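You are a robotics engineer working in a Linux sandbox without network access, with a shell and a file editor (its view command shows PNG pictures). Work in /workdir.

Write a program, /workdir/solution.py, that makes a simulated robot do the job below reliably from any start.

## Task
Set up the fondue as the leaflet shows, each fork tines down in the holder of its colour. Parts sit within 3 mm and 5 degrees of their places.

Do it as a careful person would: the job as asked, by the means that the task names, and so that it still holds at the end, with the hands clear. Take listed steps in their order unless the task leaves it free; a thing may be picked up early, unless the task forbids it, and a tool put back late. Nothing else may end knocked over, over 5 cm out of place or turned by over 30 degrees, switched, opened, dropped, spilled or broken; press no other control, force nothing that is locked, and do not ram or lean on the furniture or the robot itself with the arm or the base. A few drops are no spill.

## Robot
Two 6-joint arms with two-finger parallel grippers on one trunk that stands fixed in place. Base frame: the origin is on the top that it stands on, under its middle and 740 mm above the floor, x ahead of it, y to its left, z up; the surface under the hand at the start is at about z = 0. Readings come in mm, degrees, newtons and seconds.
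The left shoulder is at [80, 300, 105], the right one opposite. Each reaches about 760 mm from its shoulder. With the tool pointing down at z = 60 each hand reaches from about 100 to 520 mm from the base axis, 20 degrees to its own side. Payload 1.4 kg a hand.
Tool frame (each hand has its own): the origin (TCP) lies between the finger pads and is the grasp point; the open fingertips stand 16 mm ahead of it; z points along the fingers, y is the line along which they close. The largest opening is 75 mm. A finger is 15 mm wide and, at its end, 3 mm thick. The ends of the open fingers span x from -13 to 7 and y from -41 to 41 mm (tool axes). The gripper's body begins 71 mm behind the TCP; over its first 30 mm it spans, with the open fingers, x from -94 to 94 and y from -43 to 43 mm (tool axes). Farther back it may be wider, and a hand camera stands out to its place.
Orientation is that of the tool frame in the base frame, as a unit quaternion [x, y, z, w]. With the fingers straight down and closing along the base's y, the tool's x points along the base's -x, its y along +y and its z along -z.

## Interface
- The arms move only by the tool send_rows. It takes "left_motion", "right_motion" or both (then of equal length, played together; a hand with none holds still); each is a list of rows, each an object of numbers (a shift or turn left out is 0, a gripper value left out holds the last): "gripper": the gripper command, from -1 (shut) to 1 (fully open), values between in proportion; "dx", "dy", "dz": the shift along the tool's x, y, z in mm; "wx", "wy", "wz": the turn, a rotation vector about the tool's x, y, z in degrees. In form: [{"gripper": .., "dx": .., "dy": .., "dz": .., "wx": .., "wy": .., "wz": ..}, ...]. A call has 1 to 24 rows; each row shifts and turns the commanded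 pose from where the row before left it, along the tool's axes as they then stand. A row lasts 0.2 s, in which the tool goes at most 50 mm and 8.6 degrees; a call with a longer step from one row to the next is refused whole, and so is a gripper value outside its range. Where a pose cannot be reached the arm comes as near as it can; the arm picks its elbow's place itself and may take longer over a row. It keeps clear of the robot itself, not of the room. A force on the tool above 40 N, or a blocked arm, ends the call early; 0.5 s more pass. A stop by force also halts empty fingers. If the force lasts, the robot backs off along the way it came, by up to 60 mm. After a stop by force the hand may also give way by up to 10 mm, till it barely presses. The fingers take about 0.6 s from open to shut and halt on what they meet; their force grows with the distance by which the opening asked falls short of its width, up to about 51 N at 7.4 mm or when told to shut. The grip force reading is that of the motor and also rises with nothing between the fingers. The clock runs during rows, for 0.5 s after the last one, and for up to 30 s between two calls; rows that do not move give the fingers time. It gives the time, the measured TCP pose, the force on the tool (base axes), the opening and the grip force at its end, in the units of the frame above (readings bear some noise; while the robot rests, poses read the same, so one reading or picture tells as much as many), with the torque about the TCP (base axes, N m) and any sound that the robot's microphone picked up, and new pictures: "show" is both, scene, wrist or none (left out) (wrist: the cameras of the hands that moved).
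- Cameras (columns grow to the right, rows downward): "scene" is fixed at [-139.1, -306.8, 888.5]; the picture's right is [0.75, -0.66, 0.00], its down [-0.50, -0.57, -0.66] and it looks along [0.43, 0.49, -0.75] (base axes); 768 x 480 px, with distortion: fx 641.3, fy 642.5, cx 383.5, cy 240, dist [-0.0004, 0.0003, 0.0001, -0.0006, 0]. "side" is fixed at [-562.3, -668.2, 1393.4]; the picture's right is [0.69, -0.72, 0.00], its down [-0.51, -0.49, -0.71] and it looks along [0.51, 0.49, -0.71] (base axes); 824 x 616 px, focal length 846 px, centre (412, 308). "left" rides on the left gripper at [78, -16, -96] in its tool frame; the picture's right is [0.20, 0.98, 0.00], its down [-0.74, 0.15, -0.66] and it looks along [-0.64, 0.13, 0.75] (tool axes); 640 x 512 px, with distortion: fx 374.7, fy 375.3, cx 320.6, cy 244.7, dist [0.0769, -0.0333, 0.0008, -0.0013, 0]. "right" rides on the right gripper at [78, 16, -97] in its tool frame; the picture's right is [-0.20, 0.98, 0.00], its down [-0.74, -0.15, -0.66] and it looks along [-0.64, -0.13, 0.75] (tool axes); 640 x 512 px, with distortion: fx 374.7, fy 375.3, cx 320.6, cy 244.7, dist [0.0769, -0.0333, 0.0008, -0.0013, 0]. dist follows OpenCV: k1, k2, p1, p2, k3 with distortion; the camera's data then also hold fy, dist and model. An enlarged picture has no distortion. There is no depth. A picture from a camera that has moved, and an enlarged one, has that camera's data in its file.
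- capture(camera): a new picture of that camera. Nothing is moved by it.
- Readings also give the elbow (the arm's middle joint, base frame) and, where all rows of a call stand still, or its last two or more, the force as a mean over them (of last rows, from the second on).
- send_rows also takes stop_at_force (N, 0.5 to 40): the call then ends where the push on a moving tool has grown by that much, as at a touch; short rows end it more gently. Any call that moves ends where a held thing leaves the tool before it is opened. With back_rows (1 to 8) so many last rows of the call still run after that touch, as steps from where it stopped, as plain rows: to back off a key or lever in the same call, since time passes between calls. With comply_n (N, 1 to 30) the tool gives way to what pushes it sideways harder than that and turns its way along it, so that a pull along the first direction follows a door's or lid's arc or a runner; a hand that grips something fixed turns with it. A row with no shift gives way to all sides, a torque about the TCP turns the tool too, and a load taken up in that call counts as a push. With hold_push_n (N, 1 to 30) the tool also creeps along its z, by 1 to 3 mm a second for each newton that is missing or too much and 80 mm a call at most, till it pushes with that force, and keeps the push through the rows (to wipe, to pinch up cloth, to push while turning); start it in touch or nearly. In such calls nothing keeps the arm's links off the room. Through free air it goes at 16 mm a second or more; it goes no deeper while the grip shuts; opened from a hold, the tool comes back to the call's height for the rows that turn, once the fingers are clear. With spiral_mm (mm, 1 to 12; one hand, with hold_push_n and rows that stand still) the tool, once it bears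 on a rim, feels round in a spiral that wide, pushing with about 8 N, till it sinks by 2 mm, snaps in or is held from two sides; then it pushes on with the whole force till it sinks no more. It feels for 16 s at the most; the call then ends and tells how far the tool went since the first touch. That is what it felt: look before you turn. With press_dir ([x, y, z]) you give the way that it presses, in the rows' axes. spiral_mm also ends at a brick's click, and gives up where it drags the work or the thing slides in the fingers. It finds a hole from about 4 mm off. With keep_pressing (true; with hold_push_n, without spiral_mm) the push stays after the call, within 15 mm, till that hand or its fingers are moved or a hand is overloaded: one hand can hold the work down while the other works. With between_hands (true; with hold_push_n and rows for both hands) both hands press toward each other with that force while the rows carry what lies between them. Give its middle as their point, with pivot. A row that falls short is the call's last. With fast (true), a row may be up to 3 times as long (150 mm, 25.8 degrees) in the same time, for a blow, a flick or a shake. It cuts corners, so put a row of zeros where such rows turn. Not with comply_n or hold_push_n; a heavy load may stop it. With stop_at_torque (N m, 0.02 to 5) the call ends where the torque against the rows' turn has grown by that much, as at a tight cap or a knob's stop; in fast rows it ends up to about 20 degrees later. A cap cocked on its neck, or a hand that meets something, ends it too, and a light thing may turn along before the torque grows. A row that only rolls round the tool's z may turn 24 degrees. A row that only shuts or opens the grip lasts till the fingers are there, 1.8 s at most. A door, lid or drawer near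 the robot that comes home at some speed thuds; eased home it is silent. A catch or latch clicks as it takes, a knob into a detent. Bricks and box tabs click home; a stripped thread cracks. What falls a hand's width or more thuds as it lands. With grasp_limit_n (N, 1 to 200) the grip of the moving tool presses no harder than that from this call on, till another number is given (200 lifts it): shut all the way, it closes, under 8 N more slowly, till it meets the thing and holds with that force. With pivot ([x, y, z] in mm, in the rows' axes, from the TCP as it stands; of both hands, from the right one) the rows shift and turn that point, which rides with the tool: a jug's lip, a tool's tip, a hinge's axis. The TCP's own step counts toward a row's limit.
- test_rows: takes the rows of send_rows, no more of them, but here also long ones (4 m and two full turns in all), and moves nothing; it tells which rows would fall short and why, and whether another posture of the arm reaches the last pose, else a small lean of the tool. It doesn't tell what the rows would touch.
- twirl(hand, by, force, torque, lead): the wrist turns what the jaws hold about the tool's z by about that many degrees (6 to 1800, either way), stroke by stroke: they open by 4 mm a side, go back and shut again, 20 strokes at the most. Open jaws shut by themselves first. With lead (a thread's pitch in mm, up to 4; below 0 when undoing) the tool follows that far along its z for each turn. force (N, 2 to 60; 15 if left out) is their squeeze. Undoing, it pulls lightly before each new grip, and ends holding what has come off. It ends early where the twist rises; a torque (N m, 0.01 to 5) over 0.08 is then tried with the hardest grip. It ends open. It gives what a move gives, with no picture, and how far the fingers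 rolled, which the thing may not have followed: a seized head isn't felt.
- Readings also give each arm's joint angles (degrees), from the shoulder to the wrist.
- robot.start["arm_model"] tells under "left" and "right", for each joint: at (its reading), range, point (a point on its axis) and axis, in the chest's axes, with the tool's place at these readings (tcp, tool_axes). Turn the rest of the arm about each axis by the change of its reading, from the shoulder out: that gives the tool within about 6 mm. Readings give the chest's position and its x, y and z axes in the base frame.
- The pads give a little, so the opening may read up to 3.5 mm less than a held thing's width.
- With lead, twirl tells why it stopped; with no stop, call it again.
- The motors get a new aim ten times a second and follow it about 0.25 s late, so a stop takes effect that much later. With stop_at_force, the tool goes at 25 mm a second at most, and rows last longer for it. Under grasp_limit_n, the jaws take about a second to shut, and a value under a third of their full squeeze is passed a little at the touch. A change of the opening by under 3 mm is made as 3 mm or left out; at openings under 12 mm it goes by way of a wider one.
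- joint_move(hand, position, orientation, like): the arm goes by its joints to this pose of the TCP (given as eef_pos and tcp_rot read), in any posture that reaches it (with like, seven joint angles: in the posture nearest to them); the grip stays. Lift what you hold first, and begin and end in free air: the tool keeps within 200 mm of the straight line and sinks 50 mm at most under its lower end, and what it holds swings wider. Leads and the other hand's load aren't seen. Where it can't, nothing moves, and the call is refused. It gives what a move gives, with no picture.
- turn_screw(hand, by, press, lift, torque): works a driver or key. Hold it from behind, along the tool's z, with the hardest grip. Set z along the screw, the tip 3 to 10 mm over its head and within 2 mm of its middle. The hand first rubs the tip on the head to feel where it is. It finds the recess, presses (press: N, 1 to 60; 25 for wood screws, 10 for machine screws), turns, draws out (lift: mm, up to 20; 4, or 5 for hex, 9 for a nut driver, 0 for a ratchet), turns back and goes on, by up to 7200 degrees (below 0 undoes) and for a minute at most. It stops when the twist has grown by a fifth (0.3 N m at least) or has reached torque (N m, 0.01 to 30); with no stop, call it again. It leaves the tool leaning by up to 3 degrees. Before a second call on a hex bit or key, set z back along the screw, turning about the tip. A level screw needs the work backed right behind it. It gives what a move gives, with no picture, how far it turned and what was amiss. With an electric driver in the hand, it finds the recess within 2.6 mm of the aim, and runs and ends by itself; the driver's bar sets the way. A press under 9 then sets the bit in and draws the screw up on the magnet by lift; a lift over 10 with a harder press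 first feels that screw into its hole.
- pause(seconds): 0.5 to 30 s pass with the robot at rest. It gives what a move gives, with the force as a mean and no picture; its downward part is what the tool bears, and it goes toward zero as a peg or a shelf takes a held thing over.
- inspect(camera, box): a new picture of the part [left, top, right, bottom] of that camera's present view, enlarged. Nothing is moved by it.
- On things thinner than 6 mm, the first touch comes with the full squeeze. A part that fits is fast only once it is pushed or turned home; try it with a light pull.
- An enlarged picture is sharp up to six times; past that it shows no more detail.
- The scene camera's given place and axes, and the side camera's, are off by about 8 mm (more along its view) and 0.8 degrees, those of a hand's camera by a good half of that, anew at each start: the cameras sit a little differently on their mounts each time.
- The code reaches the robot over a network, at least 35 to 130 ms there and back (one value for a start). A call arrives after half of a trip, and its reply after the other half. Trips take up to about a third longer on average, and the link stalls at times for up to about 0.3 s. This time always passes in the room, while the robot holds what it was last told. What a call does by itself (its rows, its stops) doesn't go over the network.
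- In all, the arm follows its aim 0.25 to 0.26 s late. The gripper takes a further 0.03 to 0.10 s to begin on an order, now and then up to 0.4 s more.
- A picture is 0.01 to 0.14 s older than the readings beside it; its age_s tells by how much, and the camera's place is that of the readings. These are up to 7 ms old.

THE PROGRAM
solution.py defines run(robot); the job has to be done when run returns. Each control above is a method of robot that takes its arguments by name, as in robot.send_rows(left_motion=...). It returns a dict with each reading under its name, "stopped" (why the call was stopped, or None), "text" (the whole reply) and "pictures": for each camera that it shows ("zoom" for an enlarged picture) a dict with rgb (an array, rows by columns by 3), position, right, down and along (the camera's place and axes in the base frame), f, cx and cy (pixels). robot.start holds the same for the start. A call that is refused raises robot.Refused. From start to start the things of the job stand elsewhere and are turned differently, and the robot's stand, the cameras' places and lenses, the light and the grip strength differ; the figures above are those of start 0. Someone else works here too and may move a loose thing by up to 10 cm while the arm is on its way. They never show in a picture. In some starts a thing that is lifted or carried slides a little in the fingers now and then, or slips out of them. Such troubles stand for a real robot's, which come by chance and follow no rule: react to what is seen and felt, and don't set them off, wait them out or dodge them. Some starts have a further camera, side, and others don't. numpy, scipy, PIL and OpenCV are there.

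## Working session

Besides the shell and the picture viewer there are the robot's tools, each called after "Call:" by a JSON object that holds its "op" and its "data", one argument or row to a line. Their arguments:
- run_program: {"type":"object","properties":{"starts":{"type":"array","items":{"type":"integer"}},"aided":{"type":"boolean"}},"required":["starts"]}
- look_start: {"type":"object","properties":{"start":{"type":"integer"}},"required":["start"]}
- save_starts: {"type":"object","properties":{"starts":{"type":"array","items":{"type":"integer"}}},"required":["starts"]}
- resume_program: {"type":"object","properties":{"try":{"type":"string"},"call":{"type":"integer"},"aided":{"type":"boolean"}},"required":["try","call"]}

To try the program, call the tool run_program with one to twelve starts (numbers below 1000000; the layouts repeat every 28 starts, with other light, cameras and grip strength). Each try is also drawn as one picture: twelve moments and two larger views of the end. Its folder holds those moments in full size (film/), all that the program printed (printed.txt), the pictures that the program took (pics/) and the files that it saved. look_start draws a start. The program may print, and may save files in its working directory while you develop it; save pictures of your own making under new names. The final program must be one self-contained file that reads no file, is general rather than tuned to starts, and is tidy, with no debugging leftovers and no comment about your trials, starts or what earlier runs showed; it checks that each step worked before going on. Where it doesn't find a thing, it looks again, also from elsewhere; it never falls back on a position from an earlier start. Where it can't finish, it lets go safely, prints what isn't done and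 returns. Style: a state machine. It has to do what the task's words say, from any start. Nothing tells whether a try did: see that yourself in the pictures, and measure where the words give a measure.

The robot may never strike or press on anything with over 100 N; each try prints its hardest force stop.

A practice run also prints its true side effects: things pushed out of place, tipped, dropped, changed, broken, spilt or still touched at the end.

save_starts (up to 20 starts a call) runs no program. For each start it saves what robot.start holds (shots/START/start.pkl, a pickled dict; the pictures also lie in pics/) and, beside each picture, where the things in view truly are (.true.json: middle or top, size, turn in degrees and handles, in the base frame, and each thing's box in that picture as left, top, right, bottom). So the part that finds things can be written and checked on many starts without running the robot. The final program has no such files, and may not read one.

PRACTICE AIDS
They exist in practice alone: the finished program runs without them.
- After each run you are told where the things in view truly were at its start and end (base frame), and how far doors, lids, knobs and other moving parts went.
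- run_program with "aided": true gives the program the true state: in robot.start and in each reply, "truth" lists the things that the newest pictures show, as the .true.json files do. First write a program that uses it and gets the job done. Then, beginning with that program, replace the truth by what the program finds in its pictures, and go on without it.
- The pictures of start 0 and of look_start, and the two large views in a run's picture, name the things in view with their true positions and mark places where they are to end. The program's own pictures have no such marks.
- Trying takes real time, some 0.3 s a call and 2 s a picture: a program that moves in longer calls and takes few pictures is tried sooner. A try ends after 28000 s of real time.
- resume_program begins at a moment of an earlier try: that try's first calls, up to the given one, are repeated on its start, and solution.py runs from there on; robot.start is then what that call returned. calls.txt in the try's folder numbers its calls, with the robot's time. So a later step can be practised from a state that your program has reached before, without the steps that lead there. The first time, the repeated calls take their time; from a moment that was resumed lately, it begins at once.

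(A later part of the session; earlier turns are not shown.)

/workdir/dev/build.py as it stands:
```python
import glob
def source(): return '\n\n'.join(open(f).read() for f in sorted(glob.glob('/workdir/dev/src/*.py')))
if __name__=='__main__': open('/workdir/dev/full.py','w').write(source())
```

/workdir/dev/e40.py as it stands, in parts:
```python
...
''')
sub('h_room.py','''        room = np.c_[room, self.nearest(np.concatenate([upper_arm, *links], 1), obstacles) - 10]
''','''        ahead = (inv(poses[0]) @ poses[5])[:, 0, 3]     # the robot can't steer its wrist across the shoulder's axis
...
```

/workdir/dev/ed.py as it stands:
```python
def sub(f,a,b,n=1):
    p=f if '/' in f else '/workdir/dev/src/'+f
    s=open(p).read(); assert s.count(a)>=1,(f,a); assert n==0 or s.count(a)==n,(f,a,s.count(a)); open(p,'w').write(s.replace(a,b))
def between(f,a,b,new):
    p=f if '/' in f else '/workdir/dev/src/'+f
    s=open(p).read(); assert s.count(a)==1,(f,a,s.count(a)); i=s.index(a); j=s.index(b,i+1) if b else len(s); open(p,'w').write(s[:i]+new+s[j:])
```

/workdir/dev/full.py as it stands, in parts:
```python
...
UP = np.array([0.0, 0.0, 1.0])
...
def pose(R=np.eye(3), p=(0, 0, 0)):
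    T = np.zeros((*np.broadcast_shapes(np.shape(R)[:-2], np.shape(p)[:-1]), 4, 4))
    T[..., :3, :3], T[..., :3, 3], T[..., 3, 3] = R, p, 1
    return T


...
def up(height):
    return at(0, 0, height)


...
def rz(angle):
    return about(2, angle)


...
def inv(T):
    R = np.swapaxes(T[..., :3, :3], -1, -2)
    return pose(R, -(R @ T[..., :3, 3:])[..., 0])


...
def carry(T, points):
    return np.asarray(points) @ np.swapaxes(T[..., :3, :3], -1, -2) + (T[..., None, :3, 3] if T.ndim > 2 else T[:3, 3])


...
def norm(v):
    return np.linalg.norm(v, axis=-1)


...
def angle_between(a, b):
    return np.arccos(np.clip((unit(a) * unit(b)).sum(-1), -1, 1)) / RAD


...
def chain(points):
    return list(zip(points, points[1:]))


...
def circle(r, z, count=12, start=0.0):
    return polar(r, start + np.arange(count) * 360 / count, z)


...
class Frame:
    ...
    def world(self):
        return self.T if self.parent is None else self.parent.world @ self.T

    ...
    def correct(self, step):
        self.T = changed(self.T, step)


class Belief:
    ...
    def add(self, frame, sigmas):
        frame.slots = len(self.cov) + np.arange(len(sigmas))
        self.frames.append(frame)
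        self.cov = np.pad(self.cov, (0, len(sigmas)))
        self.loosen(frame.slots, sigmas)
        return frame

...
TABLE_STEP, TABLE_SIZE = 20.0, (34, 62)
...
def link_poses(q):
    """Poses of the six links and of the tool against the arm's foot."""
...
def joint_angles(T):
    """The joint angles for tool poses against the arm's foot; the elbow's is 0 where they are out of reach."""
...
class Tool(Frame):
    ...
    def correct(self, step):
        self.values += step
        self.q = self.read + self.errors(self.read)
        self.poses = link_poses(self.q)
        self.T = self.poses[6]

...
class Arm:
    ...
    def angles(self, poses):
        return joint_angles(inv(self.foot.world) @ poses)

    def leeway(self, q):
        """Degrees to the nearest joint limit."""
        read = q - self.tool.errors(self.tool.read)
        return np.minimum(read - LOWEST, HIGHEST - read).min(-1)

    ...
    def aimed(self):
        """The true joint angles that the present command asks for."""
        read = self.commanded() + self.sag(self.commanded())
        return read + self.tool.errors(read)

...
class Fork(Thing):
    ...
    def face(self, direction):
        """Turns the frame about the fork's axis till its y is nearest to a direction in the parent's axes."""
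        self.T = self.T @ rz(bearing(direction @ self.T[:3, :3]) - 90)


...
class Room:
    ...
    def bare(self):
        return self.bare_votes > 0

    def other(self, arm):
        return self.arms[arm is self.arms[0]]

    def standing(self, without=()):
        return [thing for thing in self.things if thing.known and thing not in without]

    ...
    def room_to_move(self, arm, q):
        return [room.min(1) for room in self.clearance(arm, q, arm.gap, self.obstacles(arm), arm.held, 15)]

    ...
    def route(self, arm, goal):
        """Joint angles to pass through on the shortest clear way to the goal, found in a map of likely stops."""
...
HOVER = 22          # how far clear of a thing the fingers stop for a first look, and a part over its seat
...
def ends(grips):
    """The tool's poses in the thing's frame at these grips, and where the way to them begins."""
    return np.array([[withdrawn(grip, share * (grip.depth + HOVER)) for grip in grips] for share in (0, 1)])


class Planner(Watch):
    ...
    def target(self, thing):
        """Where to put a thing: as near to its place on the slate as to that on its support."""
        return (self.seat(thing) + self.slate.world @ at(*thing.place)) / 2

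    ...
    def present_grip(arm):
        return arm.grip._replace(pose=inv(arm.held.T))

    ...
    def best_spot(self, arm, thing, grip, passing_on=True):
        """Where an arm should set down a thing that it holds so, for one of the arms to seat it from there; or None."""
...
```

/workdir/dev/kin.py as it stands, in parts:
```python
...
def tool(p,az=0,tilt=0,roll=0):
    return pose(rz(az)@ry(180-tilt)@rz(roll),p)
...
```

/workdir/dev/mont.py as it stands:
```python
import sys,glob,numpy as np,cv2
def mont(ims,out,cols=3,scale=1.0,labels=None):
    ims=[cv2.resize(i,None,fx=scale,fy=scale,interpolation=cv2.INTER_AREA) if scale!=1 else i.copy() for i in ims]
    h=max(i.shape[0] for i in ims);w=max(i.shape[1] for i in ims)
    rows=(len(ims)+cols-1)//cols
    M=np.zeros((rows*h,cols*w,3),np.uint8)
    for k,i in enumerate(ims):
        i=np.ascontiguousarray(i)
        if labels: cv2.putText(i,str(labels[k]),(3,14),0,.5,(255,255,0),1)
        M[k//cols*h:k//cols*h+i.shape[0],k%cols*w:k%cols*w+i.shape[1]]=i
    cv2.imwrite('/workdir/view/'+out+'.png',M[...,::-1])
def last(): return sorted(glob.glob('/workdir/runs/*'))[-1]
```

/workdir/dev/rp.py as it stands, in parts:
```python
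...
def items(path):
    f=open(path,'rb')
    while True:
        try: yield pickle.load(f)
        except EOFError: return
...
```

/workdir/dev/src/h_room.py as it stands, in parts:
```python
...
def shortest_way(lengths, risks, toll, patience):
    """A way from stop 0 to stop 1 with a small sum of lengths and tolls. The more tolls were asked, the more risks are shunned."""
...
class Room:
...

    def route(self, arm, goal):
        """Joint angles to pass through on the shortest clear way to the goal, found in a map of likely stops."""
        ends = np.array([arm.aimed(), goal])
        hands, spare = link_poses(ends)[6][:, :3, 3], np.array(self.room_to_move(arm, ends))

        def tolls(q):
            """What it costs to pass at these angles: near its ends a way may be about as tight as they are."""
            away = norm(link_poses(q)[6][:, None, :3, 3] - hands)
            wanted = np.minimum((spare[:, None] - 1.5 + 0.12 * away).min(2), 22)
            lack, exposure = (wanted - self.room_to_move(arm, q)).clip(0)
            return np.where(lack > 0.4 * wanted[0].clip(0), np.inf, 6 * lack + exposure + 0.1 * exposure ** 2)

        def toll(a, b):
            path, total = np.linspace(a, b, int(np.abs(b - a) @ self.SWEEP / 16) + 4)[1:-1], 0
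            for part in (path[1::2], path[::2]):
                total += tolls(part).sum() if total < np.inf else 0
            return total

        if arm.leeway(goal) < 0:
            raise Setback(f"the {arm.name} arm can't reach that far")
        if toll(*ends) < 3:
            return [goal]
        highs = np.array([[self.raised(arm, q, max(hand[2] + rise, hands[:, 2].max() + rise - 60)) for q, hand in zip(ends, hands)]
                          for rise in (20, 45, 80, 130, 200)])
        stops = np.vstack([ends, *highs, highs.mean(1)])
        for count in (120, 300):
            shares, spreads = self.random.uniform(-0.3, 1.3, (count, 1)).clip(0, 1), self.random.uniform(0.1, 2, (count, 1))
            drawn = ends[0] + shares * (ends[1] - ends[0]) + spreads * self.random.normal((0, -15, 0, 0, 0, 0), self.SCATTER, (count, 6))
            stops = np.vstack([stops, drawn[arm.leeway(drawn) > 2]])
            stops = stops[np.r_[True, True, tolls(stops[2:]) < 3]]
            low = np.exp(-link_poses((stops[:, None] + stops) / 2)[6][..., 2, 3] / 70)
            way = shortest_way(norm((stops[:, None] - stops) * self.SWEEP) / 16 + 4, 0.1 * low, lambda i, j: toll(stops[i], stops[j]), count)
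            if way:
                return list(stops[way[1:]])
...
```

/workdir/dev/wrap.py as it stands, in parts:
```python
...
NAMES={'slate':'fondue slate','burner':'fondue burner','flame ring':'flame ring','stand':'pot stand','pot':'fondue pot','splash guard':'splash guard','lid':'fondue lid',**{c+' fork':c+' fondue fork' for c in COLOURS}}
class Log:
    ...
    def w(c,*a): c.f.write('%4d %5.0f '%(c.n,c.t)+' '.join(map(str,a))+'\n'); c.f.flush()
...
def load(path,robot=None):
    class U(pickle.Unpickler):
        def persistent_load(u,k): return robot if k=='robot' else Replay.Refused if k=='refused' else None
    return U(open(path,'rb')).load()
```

```bash
cd /workdir/dev; cat > fin.py <<'E'
import glob,pickle,sys
from wrap import NAMES
for a in sys.argv[1:]:
    s,name=a.split(':'); d=sorted(glob.glob('/workdir/runs/*_start'+s))[-1]; f=open(d+'/rec.pkl','rb'); n=-1; last=None; out=[]
    name=NAMES[[k for k in NAMES if k.startswith(name)][0]]
    lo=int([l[:4] for l in open(d+'/log.txt') if 'DROP' in l or 'STOPPED' in l][-1 if s in('114',) else 0])
    while n<lo+60:
        try: r=pickle.load(f)
        except EOFError: break
        n+=1
        for t in r.get('truth') or []:
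            if t['name']==name and n>lo and (t['centre'],t['tilt'])!=last: last=t['centre'],t['tilt']; out.append((n,*last))
    print(s,name,out[:1],out[-1:])
E
python fin.py 107:bur 109:fla 110:sta 111:pot 113:spl 114:lid 115:sta 117:pot 119:fla 122:bur; ls ../runs/018_start107 ../runs/018_start107/film | head -30
python - <<'E'
import cv2,glob
from mont import mont
ims=[];lab=[]
for s in (107,109,110,113,114,117):
    f=sorted(glob.glob('/workdir/runs/018_start%d/film/*'%s)); im=cv2.imread(f[-1])[...,::-1]; print(f[-1],im.shape); ims.append(cv2.resize(im,(800,560))); lab.append(str(s))
mont(ims,'a',3,.8,lab)
E
```

```text
107 fondue burner [] []
109 flame ring [(116, [338.0, 196.0, 38.0], 46)] [(116, [338.0, 196.0, 38.0], 46)]
110 pot stand [(154, [510.0, 437.0, 60.0], 88)] [(155, [451.0, 471.0, 44.0], 63)]
111 fondue pot [(194, [525.0, -154.0, 28.0], 0)] [(250, [449.0, 253.0, 121.0], 2)]
113 splash guard [(281, [469.0, 344.0, 21.0], 164)] [(281, [469.0, 344.0, 21.0], 164)]
114 fondue lid [(399, [341.0, 55.0, 17.0], 142)] [(400, [345.0, 53.0, 17.0], 142)]
115 pot stand [(158, [460.0, 252.0, 50.0], 0)] [(198, [447.0, 252.0, 50.0], 0)]
117 fondue pot [(215, [310.0, 193.0, 107.0], 27)] [(215, [310.0, 193.0, 107.0], 27)]
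119 flame ring [(137, [355.0, 448.0, 6.0], 0)] [(192, [379.0, 186.0, 43.0], 1)]
122 fondue burner [(92, [496.0, 525.0, 38.0], 0)] [(147, [497.0, 502.0, 30.0], 0)]
../runs/018_start107:
calls.txt
events.pkl
film
film.png
full_used.py
log.txt
ov
pics
printed.txt
rec.pkl
snap
solution.py

../runs/018_start107/film:
00_0s.png
01_23s.png
02_68s.png
03_93s.png
04_123s.png
05_166s.png
06_239s.png
07_303s.png
08_383s.png
09_483s.png
10_679s.png
11_755s.png
/workdir/runs/018_start107/film/11_755s.png (400, 640, 3)
/workdir/runs/018_start109/film/11_686s.png (400, 640, 3)
/workdir/runs/018_start110/film/11_1702s.png (400, 640, 3)
/workdir/runs/018_start113/film/11_1858s.png (400, 640, 3)
/workdir/runs/018_start114/film/11_2047s.png (400, 640, 3)
/workdir/runs/018_start117/film/11_1821s.png (400, 640, 3)
```

View /workdir/view/a.png

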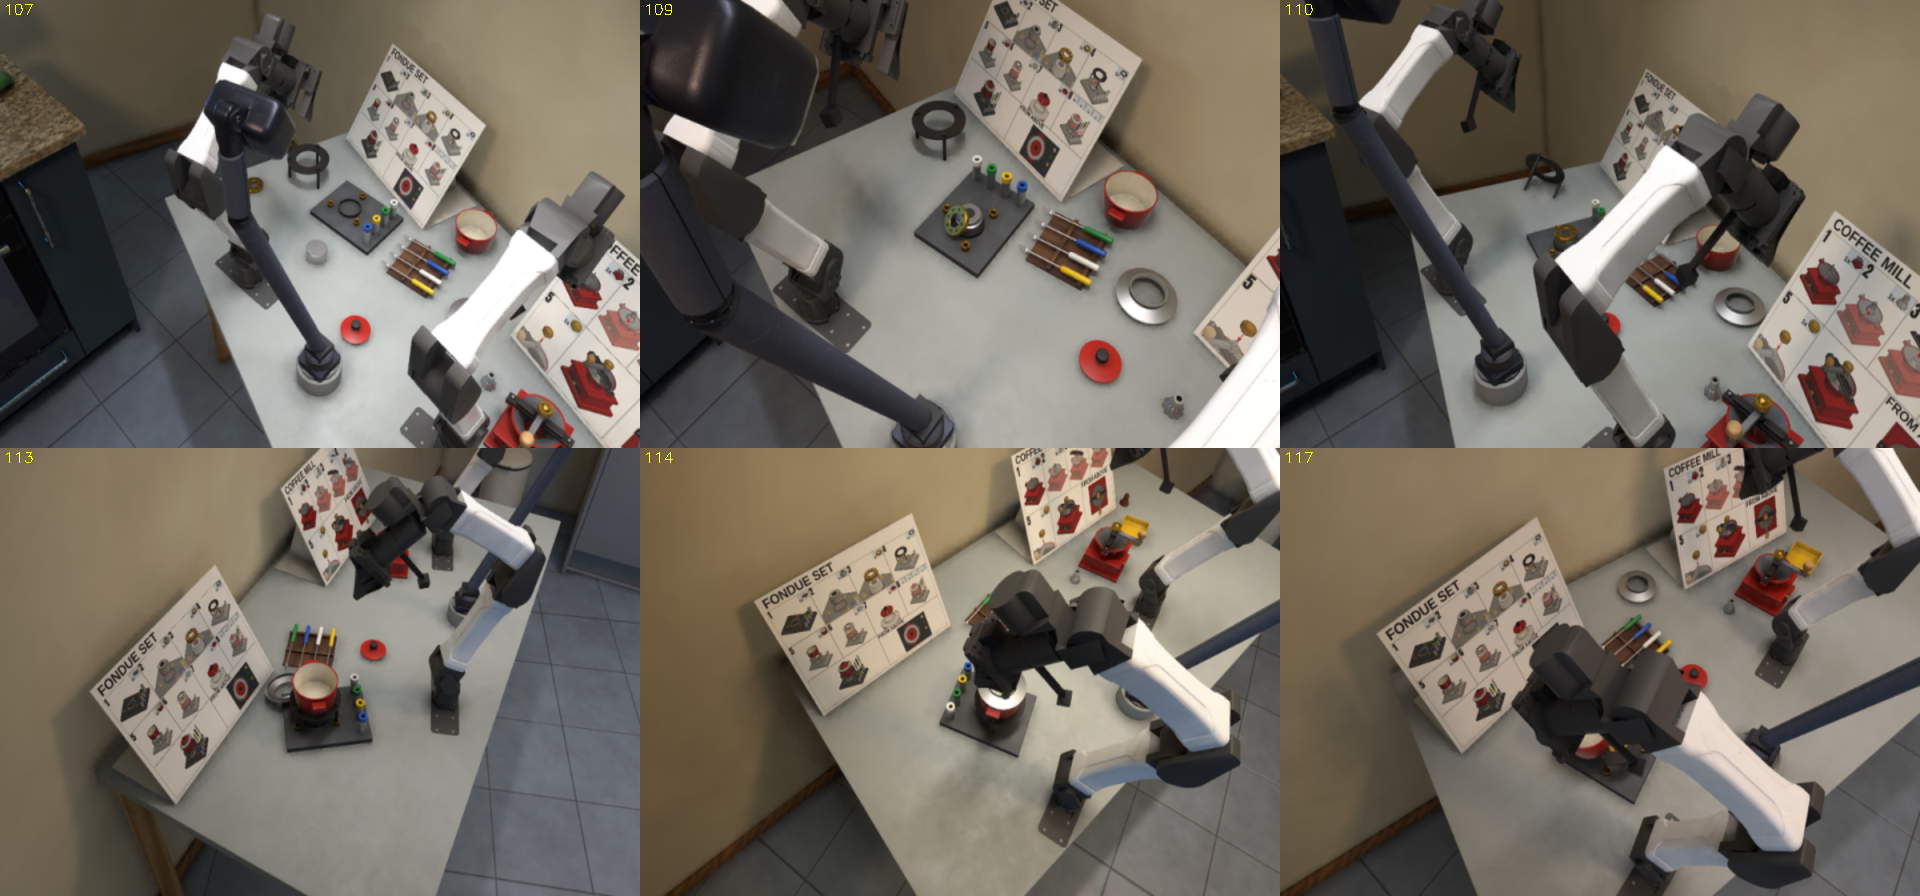

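```bash
cd /workdir/dev; cat > sl.py <<'E'
import glob,pickle,sys,re,numpy as np
from wrap import NAMES
for d in sorted(glob.glob('/workdir/runs/01[2-9]_start*')+glob.glob('/workdir/runs/02*_start*')):
    L=open(d+'/log.txt').read().split('\n')
    for i,l in enumerate(L):
        if 'STOPPED' in l and 'held thing left' in l:
            n=int(l[:4]); g=[x for x in L[:i] if ' grasped True' in x][-1]; name=[x for x in L[:i] if '  grasp ' in x][-1].split(' grasp ')[1]
            arm=name.split()[0]; thing=[k for k in NAMES if name[len(arm)+1:].startswith(k)][0]; n0=int(g[:4])
            f=open(d+'/rec.pkl','rb'); R=[]
            for k in range(n+25):
                try: r=pickle.load(f)
                except EOFError: break
                r.pop('pictures',None); R.append(r)
            after=[(t['centre'],t['tilt']) for r in R[n:] for t in r.get('truth') or [] if t['name']==NAMES[thing]]
            print(d[-12:],thing,arm,'dt %.1f'%(R[n]['time_s']-R[n0]['time_s']),'from',np.round(R[n0][arm+'_eef_pos']),'to',np.round(R[n][arm+'_eef_pos']),'gap',R[n][arm+'_finger_gap'],'landed',after[:1],after[3:4])
E
python sl.py; echo; cat > hh.py <<'E'
# heights of carried things: share of carrying rows above some levels
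import glob,pickle,sys,numpy as np,collections
from wrap import *
H=collections.defaultdict(list)
for d in sorted(glob.glob('/workdir/runs/%s_start*'%sys.argv[1])):
    L=open(d+'/log.txt').read().split('\n'); marks={}
    for l in L:
        if '  grasp ' in l: w=l.split(' grasp ')[1]; arm=w.split()[0]; thing=[k for k in NAMES if w[len(arm)+1:].startswith(k)][0]
        if ' grasped True' in l: marks[int(l[:4])]=(arm,thing)
        if ' release' in l: marks[int(l[:4])]=None
    f=open(d+'/rec.pkl','rb'); r=pickle.load(f); n=0; cur=None; t=0
    while True:
        try: r=pickle.load(f)
        except EOFError: break
        n+=1
        if 'time_s' not in r or 'left_eef_pos' not in r: continue
        if cur and cur[0]+'_motion' in r.get('call',{}): top=max(top,r[cur[0]+'_eef_pos'][2]-z0)
        if n in marks:
            if cur: H[cur[1].split()[-1]].append((top,r['time_s']-t0))
            cur=marks[n]
            if cur: z0=r[cur[0]+'_eef_pos'][2]; top=0; t0=r['time_s']
for k,v in H.items(): print(k,len(v),'rise',np.percentile(np.array(v)[:,0],[10,50,75,90,100]).round(),'time',np.percentile(np.array(v)[:,1],[10,50,90]).round())
E
python hh.py 016
```

```text
/015_start64 lid left dt 2.6 from [452. 305.  28.] to [458. 306.  64.] gap 0.0 landed [([459.0, 295.0, 15.0], 0)] [([459.0, 295.0, 15.0], 0)]
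/015_start73 splash guard right dt 25.8 from [ 511. -181.   30.] to [212. 158.  66.] gap 0.0 landed [([226.0, 160.0, 12.0], 0)] [([226.0, 160.0, 12.0], 0)]
/015_start76 lid left dt 6.2 from [192. -90.  32.] to [258. -80. 143.] gap 0.0 landed [([228.0, -96.0, 15.0], 0)] [([228.0, -96.0, 15.0], 0)]
/015_start76 lid left dt 2.7 from [231. -89.  33.] to [235. -92.  67.] gap 0.0 landed [([234.0, -100.0, 15.0], 0)] [([234.0, -100.0, 15.0], 0)]
/015_start77 pot right dt 8.7 from [564. -82.  57.] to [574. -80. 188.] gap 0.0 landed [([551.0, -99.0, 31.0], 3)] [([551.0, -99.0, 30.0], 3)]
016_start104 flame ring left dt 5.9 from [181. 449.  20.] to [244. 469. 100.] gap 0.0 landed [([219.0, 467.0, 6.0], 0)] [([219.0, 467.0, 6.0], 0)]
018_start114 burner left dt 14.7 from [344. 504.  28.] to [314. 237.  84.] gap 0.0 landed [([329.0, 244.0, 36.0], 13)] [([329.0, 244.0, 36.0], 13)]
/018_start80 splash guard left dt 2.9 from [ 322. -168.   51.] to [ 325. -175.   90.] gap 0.0 landed [([336.0, -170.0, 12.0], 0)] [([336.0, -170.0, 12.0], 0)]

burner 11 rise [ 42.  46.  89. 211. 223.] time [18. 22. 27.]
ring 12 rise [ 68.  73. 118. 234. 477.] time [36. 47. 53.]
stand 11 rise [ 50.  53. 105. 158. 160.] time [20. 22. 29.]
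pot 15 rise [167. 372. 480. 569. 589.] time [37. 60. 97.]
guard 21 rise [ 50. 159. 226. 368. 439.] time [23. 26. 33.]
lid 11 rise [168. 173. 229. 301. 337.] time [26. 50. 60.]
fork 63 rise [ 40. 226. 300. 361. 547.] time [38. 50. 63.]
```

```bash
cd /workdir/dev; cat > q12.py <<'E'
"""q12.py RUN thing [pic]: routes of carried things from snaps"""
import glob,sys,time
from wrap import *
from mont import mont
class Done(Exception): pass
ims=[];lab=[];stats=[]
for d in sorted(glob.glob('/workdir/runs/%s_start*'%sys.argv[1])):
  seen=set()
  for p in sorted(glob.glob(d+'/snap/*_place.pkl')+glob.glob(d+'/snap/*_set_down.pkl')):
    J=load(p); t=J.thing
    if not any(w in t.name for w in sys.argv[2].split(',')) or (t,p[-8:]) in seen: continue
    seen.add((t,p[-8:])); Log.f=open('/dev/null','w'); arm=J.arm
    for a in J.arms: a.dazzled=False
    if 'place' in p: goal=J.target(t)@J.spin; depth=t.depth
    else:
        if t in J.forks: t.face(-UP)
        goal=J.best_spot(arm,t,J.present_grip(arm)); depth=0
        if goal is None: continue
    o=J.other(arm); o.tool.read=np.array([10*o.side,-25,85,75,0,0.]); o.tool.correct(0)
    q=arm.angles(up(depth+HOVER)@goal@inv(t.T)); t0=time.time()
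    try: stops=[arm.aimed(),*J.route(arm,q)]
    except Setback as e: print(p,e); continue
    path=np.vstack([np.linspace(a,b,int(np.abs(b-a)@J.SWEEP/16)+2) for a,b in chain(stops)])
    T=arm.foot.world@link_poses(path)[6]@t.T; low=carry(T,t.shape.surface)[...,2].min(1); tilt=angle_between(T[:,:3,2],UP); room,cl=J.room_to_move(arm,path)
    stats.append((low.max(),low.mean(),tilt.max(),len(path),time.time()-t0,cl.min(),(cl<0).sum()))
    if len(sys.argv)>3:
        print(d[-3:],p.split('_')[-1][:3],arm.name[0],len(stops),np.round(stats[-1]))
        im=np.zeros((*TABLE_SIZE,3),np.uint8); im[J.openness>0]=110; im[J.bare.reshape(TABLE_SIZE)]=200
        im=cv2.resize(im[::-1,::-1],None,fx=8,fy=8,interpolation=cv2.INTER_NEAREST)
        px=lambda P:(int((780+10-P[1])*.4),int((700+10-P[0])*.4))
        for th in J.standing():
            for P in carry(th.world,th.shape.surface)[::3]: cv2.circle(im,px(P),1,(0,0,255),-1)
        for P,z in zip(T[:,:3,3],low): cv2.circle(im,px(P),3,(int(min(z,400)*.63),int(255-min(z,400)*.63),0),-1)
        ims.append(im); lab.append('%s %s %d'%(d[-3:],arm.name[0],low.max()))
print(sys.argv[2],len(stats),'top, mean height, tilt, length, time, clutter room, exposed\n',np.percentile(stats,[50,90,100],axis=0).round(), 'least room',np.min(stats,0)[5].round())
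if ims: mont(ims[:12],'a',3,1,lab)
E
export OMP_NUM_THREADS=1 OPENBLAS_NUM_THREADS=1; python q12.py 016 pot pic
```

```text
101 dow r 3 [562. 289.  81. 125.   1.   9.   0.]
101 pla l 3 [143. 112.  12.  63.   0.  42.   0.]
103 pla l 5 [387. 266.  45. 174.   3.  14.   0.]
104 pla l 4 [529. 319.  65. 160.   2.   5.   0.]
105 pla r 4 [368. 235.  31. 116.   1.   0.   0.]
105 pla r 2 [118. 113.   1.   4.   0.  75.   0.]
t79 pla l 4 [510. 291.  62. 169.   5.   5.   0.]
t80 pla r 5 [369. 263.  47. 107.   4. -15.  15.]
t80 dow r 3 [124.  89.   4.  76.   0.  46.   0.]
t80 dow r 3 [117.  79.  44.  45.   0.  46.   0.]
t80 dow r 2 [51. 37.  2.  8.  0. 45.  0.]
t80 pla l 3 [225. 142.  23.  77.   0.  48.   0.]
t83 pla l 4 [373. 227.  62. 139.   1.  12.   0.]
t84 dow r 5 [411. 192.  40. 142.   2.   6.   0.]
t84 pla l 4 [122.  89.   3.  68.   0.  38.   0.]
t88 pla l 4 [345. 255.  39. 119.   2.  14.   0.]
t93 dow r 6 [336. 204.  32. 131.   6.   9.   0.]
t93 pla l 5 [308. 227.  49. 106.   3.   9.   0.]
t97 pla l 5 [393. 271.  63. 161.   4.   9.   0.]
pot 19 top, mean height, tilt, length, time, clutter room, exposed
 [[345. 227.  40. 116.   1.  12.   0.]
 [514. 289.  64. 163.   4.  46.   0.]
 [562. 319.  81. 174.   6.  75.  15.]] least room -15.0
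```

View /workdir/view/a.png

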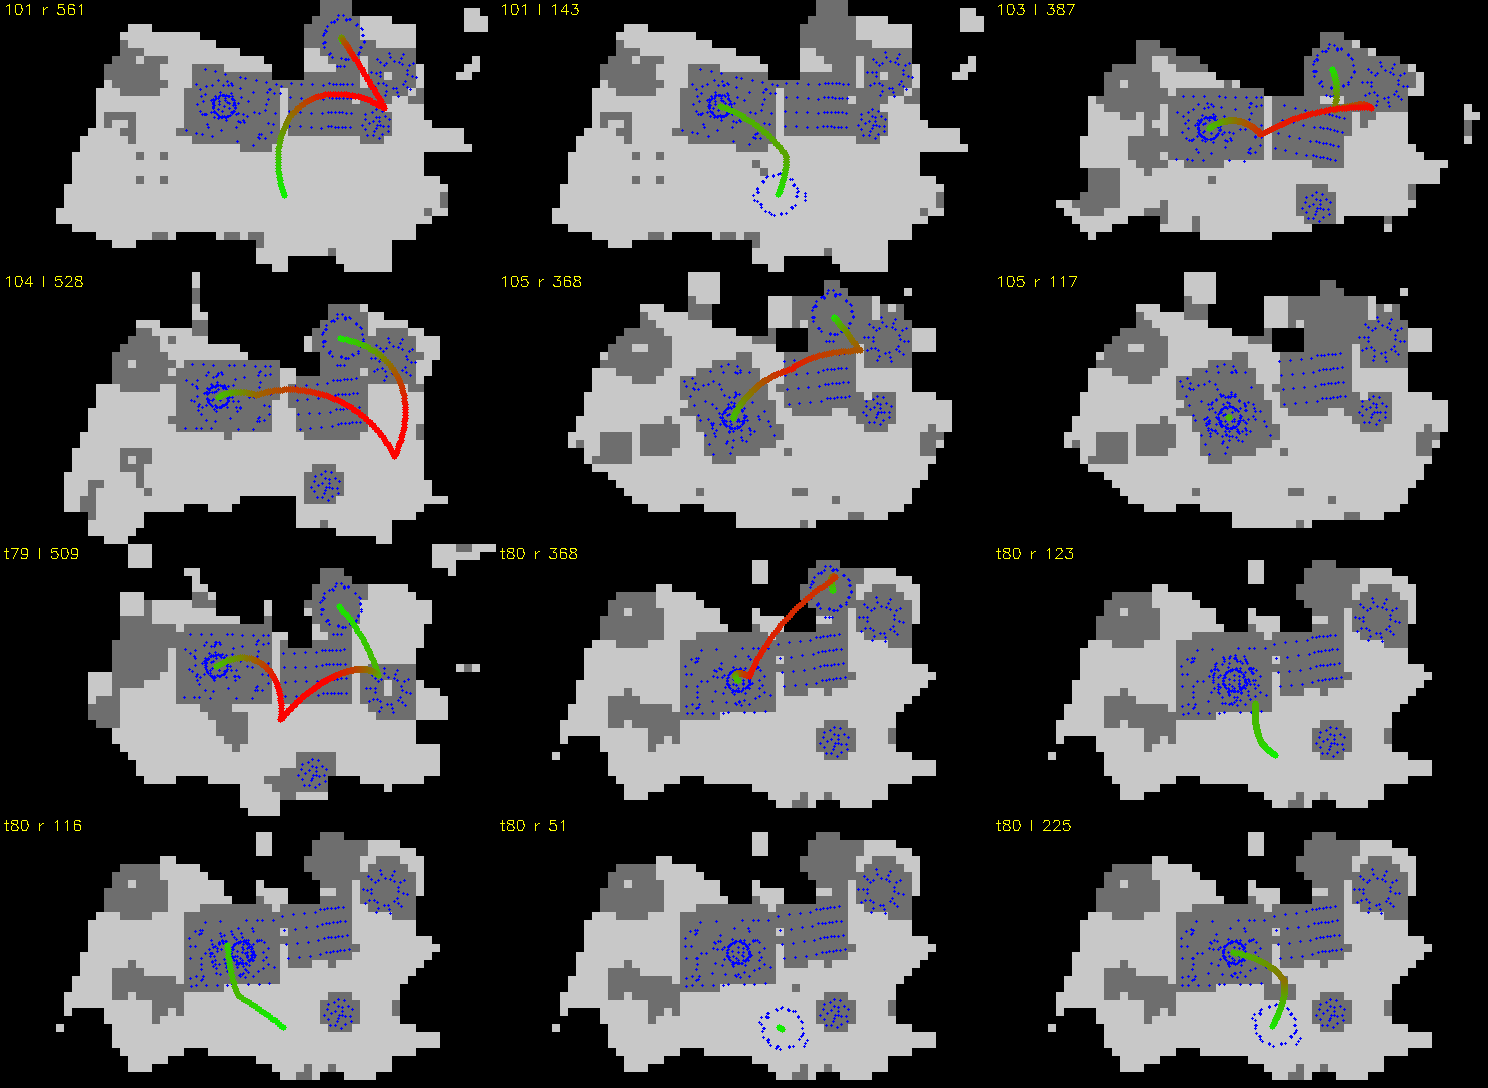

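```bash
cd /workdir/dev; export OMP_NUM_THREADS=1 OPENBLAS_NUM_THREADS=1; (for t in burner,ring,stand guard lid; do python q12.py 016 $t; done > /tmp/a0.txt &) ; python q12.py 016 fork; sleep 15; cat /tmp/a0.txt
cat > e43.py <<'E'
from ed import *
between('h_room.py','''        for count in (120, 300):''','''            if way:''','''        for count in (160, 400):
            stops = np.vstack([stops, self.likely_stops(arm, ends, count)])
            stops = stops[np.r_[True, True, tolls(stops[2:]) < 3]]
            halfway = link_poses((stops[:, None] + stops) / 2)[6]
            burdens = self.burden(arm, link_poses(stops)[6])
            lengths = norm((stops[:, None] - stops) * self.SWEEP) / 16 * (burdens[:, None] + burdens + 4 * self.burden(arm, halfway)) / 6
            way = shortest_way(lengths + 4, 0.1 * np.exp(-halfway[..., 2, 3] / 70), lambda i, j: toll(stops[i], stops[j]), count)
''')
sub('h_room.py','''    def route(self, arm, goal):''','''    def likely_stops(self, arm, ends, count):
        """Joint angles at random near the straight way between two ends: with the tool shifted, or with each joint off it."""
        shares, spreads = self.random.uniform(-0.3, 1.3, (count, 1)).clip(0, 1), self.random.uniform(0.1, 2, (count, 1))
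        q = ends[0] + shares * (ends[1] - ends[0])
        T = link_poses(q)[6]
        shifts = spreads * self.random.normal((-20, 0, 25), (50, 50, 20), (count, 3))
        shifted = joint_angles(pose(p=T[:, :3, 3] + shifts) @ rz(self.random.normal(0, 12, count)) @ pose(T[:, :3, :3]))
        q = np.vstack([shifted, (q + spreads * self.random.normal((0, -15, 0, 0, 0, 0), self.SCATTER, (count, 6)))[::2]])
        return q[arm.leeway(q) > 2]

    def burden(self, arm, T):
        """How much longer a way counts at these poses of the tool against the foot: a load is best carried low and upright."""
        lean = angle_between((T @ arm.held.T)[..., :3, 2], UP) if arm.held in self.stack else 0
        return 1 + bool(arm.held) * ((T[..., 2, 3] + arm.foot.T[2, 3]) / 170) ** 2 + lean / 15

    def route(self, arm, goal):''')
E
python e43.py; python build.py; echo AFTER;  (for t in burner,ring,stand guard lid; do python q12.py 016 $t; done > /tmp/a0.txt &) ; python q12.py 016 fork;  python q12.py 016 pot pic; cat /tmp/a0.txt
```

```text
fork 55 top, mean height, tilt, length, time, clutter room, exposed
 [[218. 156.  88. 104.   0.  17.   0.]
 [420. 302. 108. 146.   1.  33.   4.]
 [610. 379. 139. 156.   2.  55.  36.]] least room -25.0
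burner,ring,stand 34 top, mean height, tilt, length, time, clutter room, exposed
 [[ 95.  68.   9.  61.   0.  17.   0.]
 [222. 127.  38.  81.   0.  53.   0.]
 [239. 137.  47.  99.   0.  63.   5.]] least room -13.0
guard 22 top, mean height, tilt, length, time, clutter room, exposed
 [[185. 126.  14.  80.   0.  23.   0.]
 [375. 213.  50. 114.   1.  61.   0.]
 [485. 292.  68. 129.   1.  86.   0.]] least room 9.0
lid 11 top, mean height, tilt, length, time, clutter room, exposed
 [[192. 133.  11.  75.   0.  24.   0.]
 [322. 218.  28.  93.   0.  51.   0.]
 [364. 229.  38.  97.   1.  65.   0.]] least room 1.0
AFTER
fork 55 top, mean height, tilt, length, time, clutter room, exposed
 [[142. 104.  88. 105.   0.  16.   0.]
 [271. 156.  98. 154.   1.  33.   6.]
 [298. 200. 115. 178.   3.  58.  92.]] least room -25.0
101 dow r 5 [151.  99.   4. 109.   1.   9.   0.]
101 pla l 3 [112.  91.   2.  61.   0.  42.   0.]
103 pla l 4 [196. 156.   1. 133.   5.  13.   0.]
104 pla l 6 [323. 233.  38. 168.   7.   5.   0.]
105 pla r 6 [398. 278.  51. 124.   4.   0.   0.]
105 pla r 2 [118. 113.   1.   4.   0.  75.   0.]
t79 pla l 6 [451. 249.  56. 159.   8.   5.   0.]
t80 pla r 6 [509. 265.  53. 149.   6.  -5.   7.]
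t80 dow r 3 [124.  83.   2.  77.   0.  46.   0.]
t80 dow r 4 [108.  74.  44.  46.   0.  44.   0.]
t80 dow r 2 [51. 37.  2.  8.  0. 45.  0.]
t80 pla l 3 [140. 101.   7.  65.   0.  44.   0.]
t83 pla l 5 [218. 147.   2. 123.   2.  12.   0.]
t84 dow r 6 [202. 123.  19. 119.   1.   6.   0.]
t84 pla l 4 [134.  92.   3.  70.   0.  38.   0.]
t88 pla l 4 [212. 147.   6. 124.   3.  14.   0.]
t93 dow r 6 [223. 146.  41. 143.   3.   9.   0.]
t93 pla l 5 [297. 192.  47. 110.   4.   9.   0.]
t97 pla l 5 [238. 150.  28. 150.   9.   9.   0.]
pot 19 top, mean height, tilt, length, time, clutter room, exposed
 [[202. 146.   7. 119.   2.  12.   0.]
 [409. 252.  51. 152.   7.  46.   0.]
 [509. 278.  56. 168.   9.  75.   7.]] least room -5.0
burner,ring,stand 34 top, mean height, tilt, length, time, clutter room, exposed
 [[ 78.  61.   1.  59.   0.  17.   0.]
 [123.  85.   4.  77.   0.  54.   0.]
 [144.  98.   6.  88.   0.  63.   7.]] least room -13.0
guard 22 top, mean height, tilt, length, time, clutter room, exposed
 [[163. 118.   2.  78.   0.  22.   0.]
 [199. 152.   9. 108.   1.  61.   0.]
 [245. 194.  13. 110.   3.  86.   0.]] least room 9.0
lid 11 top, mean height, tilt, length, time, clutter room, exposed
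 [[186. 124.   2.  85.   0.  24.   0.]
 [203. 136.  10.  88.   1.  51.   0.]
 [231. 155.  11.  88.   3.  63.   0.]] least room 1.0
```

View /workdir/view/a.png

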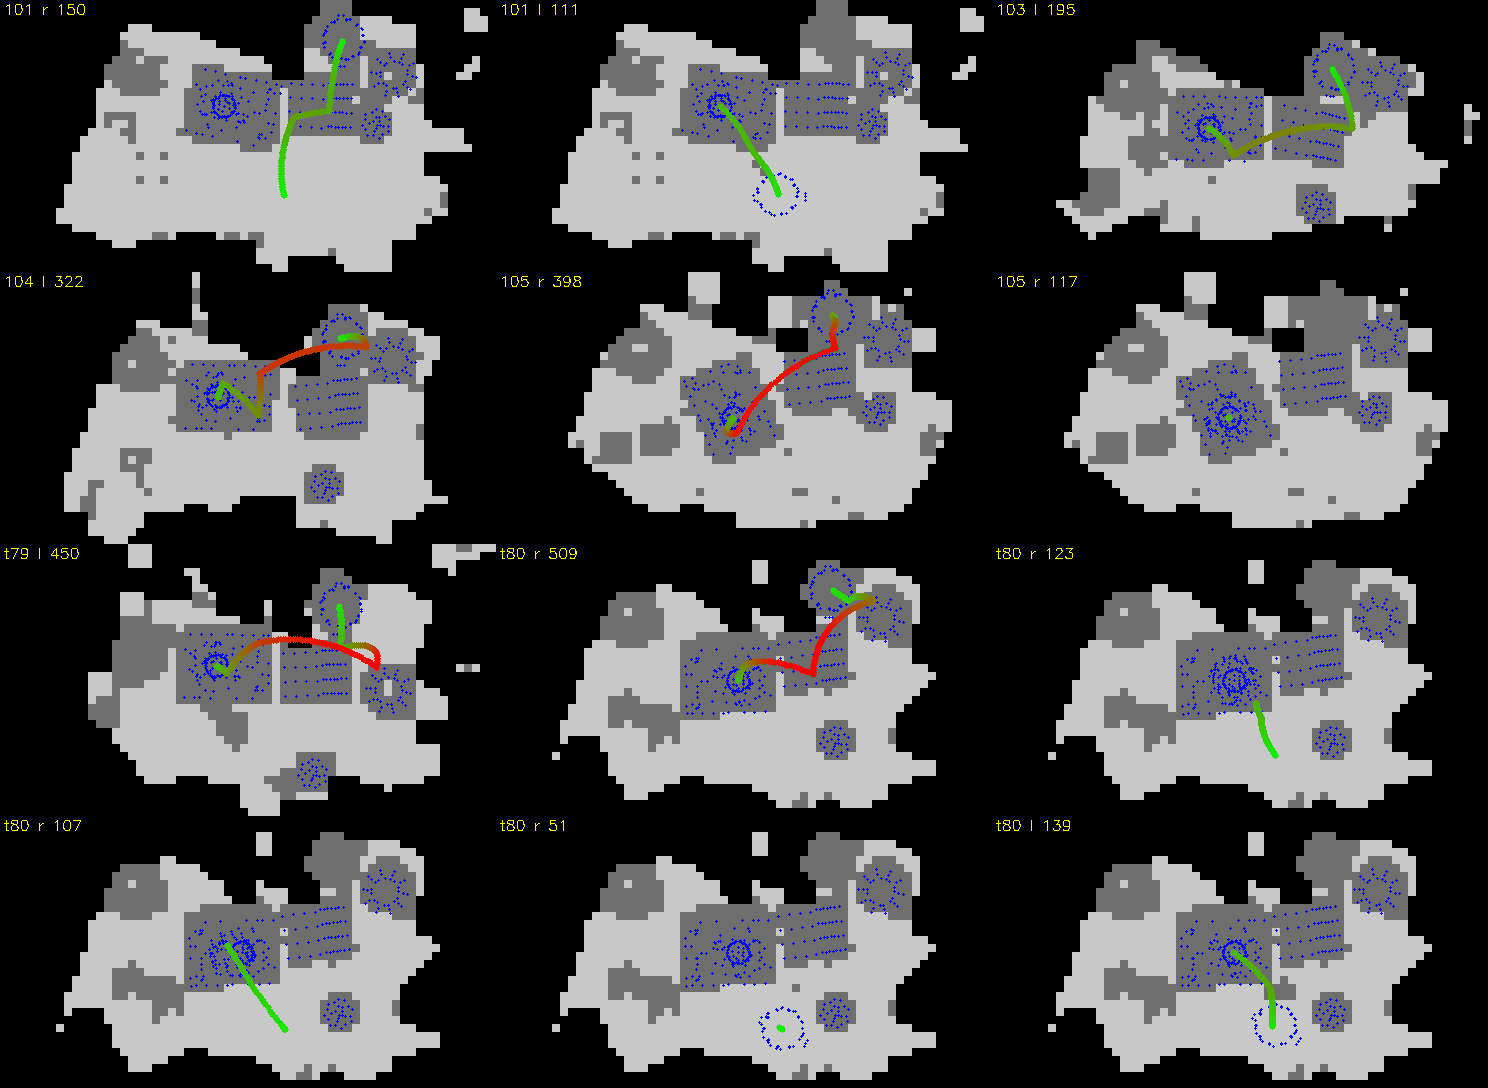

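```bash
cd /workdir; cat solution.py; wc -l dev/src/*; ls runs | tail -30
```

```text
import sys
sys.path.insert(0,"/workdir/dev")
from drops import run
   230 dev/src/a_geom.py
   117 dev/src/b_shapes.py
    85 dev/src/c_belief.py
   209 dev/src/d_see.py
    82 dev/src/e_find.py
   251 dev/src/f_arm.py
    93 dev/src/g_things.py
   224 dev/src/h_room.py
   222 dev/src/i_watch.py
   154 dev/src/j_plan.py
   343 dev/src/k_job.py
  2010 total
015_start70
015_start71
015_start73
015_start75
015_start76
015_start77
016_start101
016_start103
016_start104
016_start105
016_start78
016_start79
016_start80
016_start83
016_start84
016_start88
016_start93
016_start97
018_start107
018_start109
018_start110
018_start111
018_start113
018_start114
018_start115
018_start117
018_start119
018_start122
018_start78
018_start80
```

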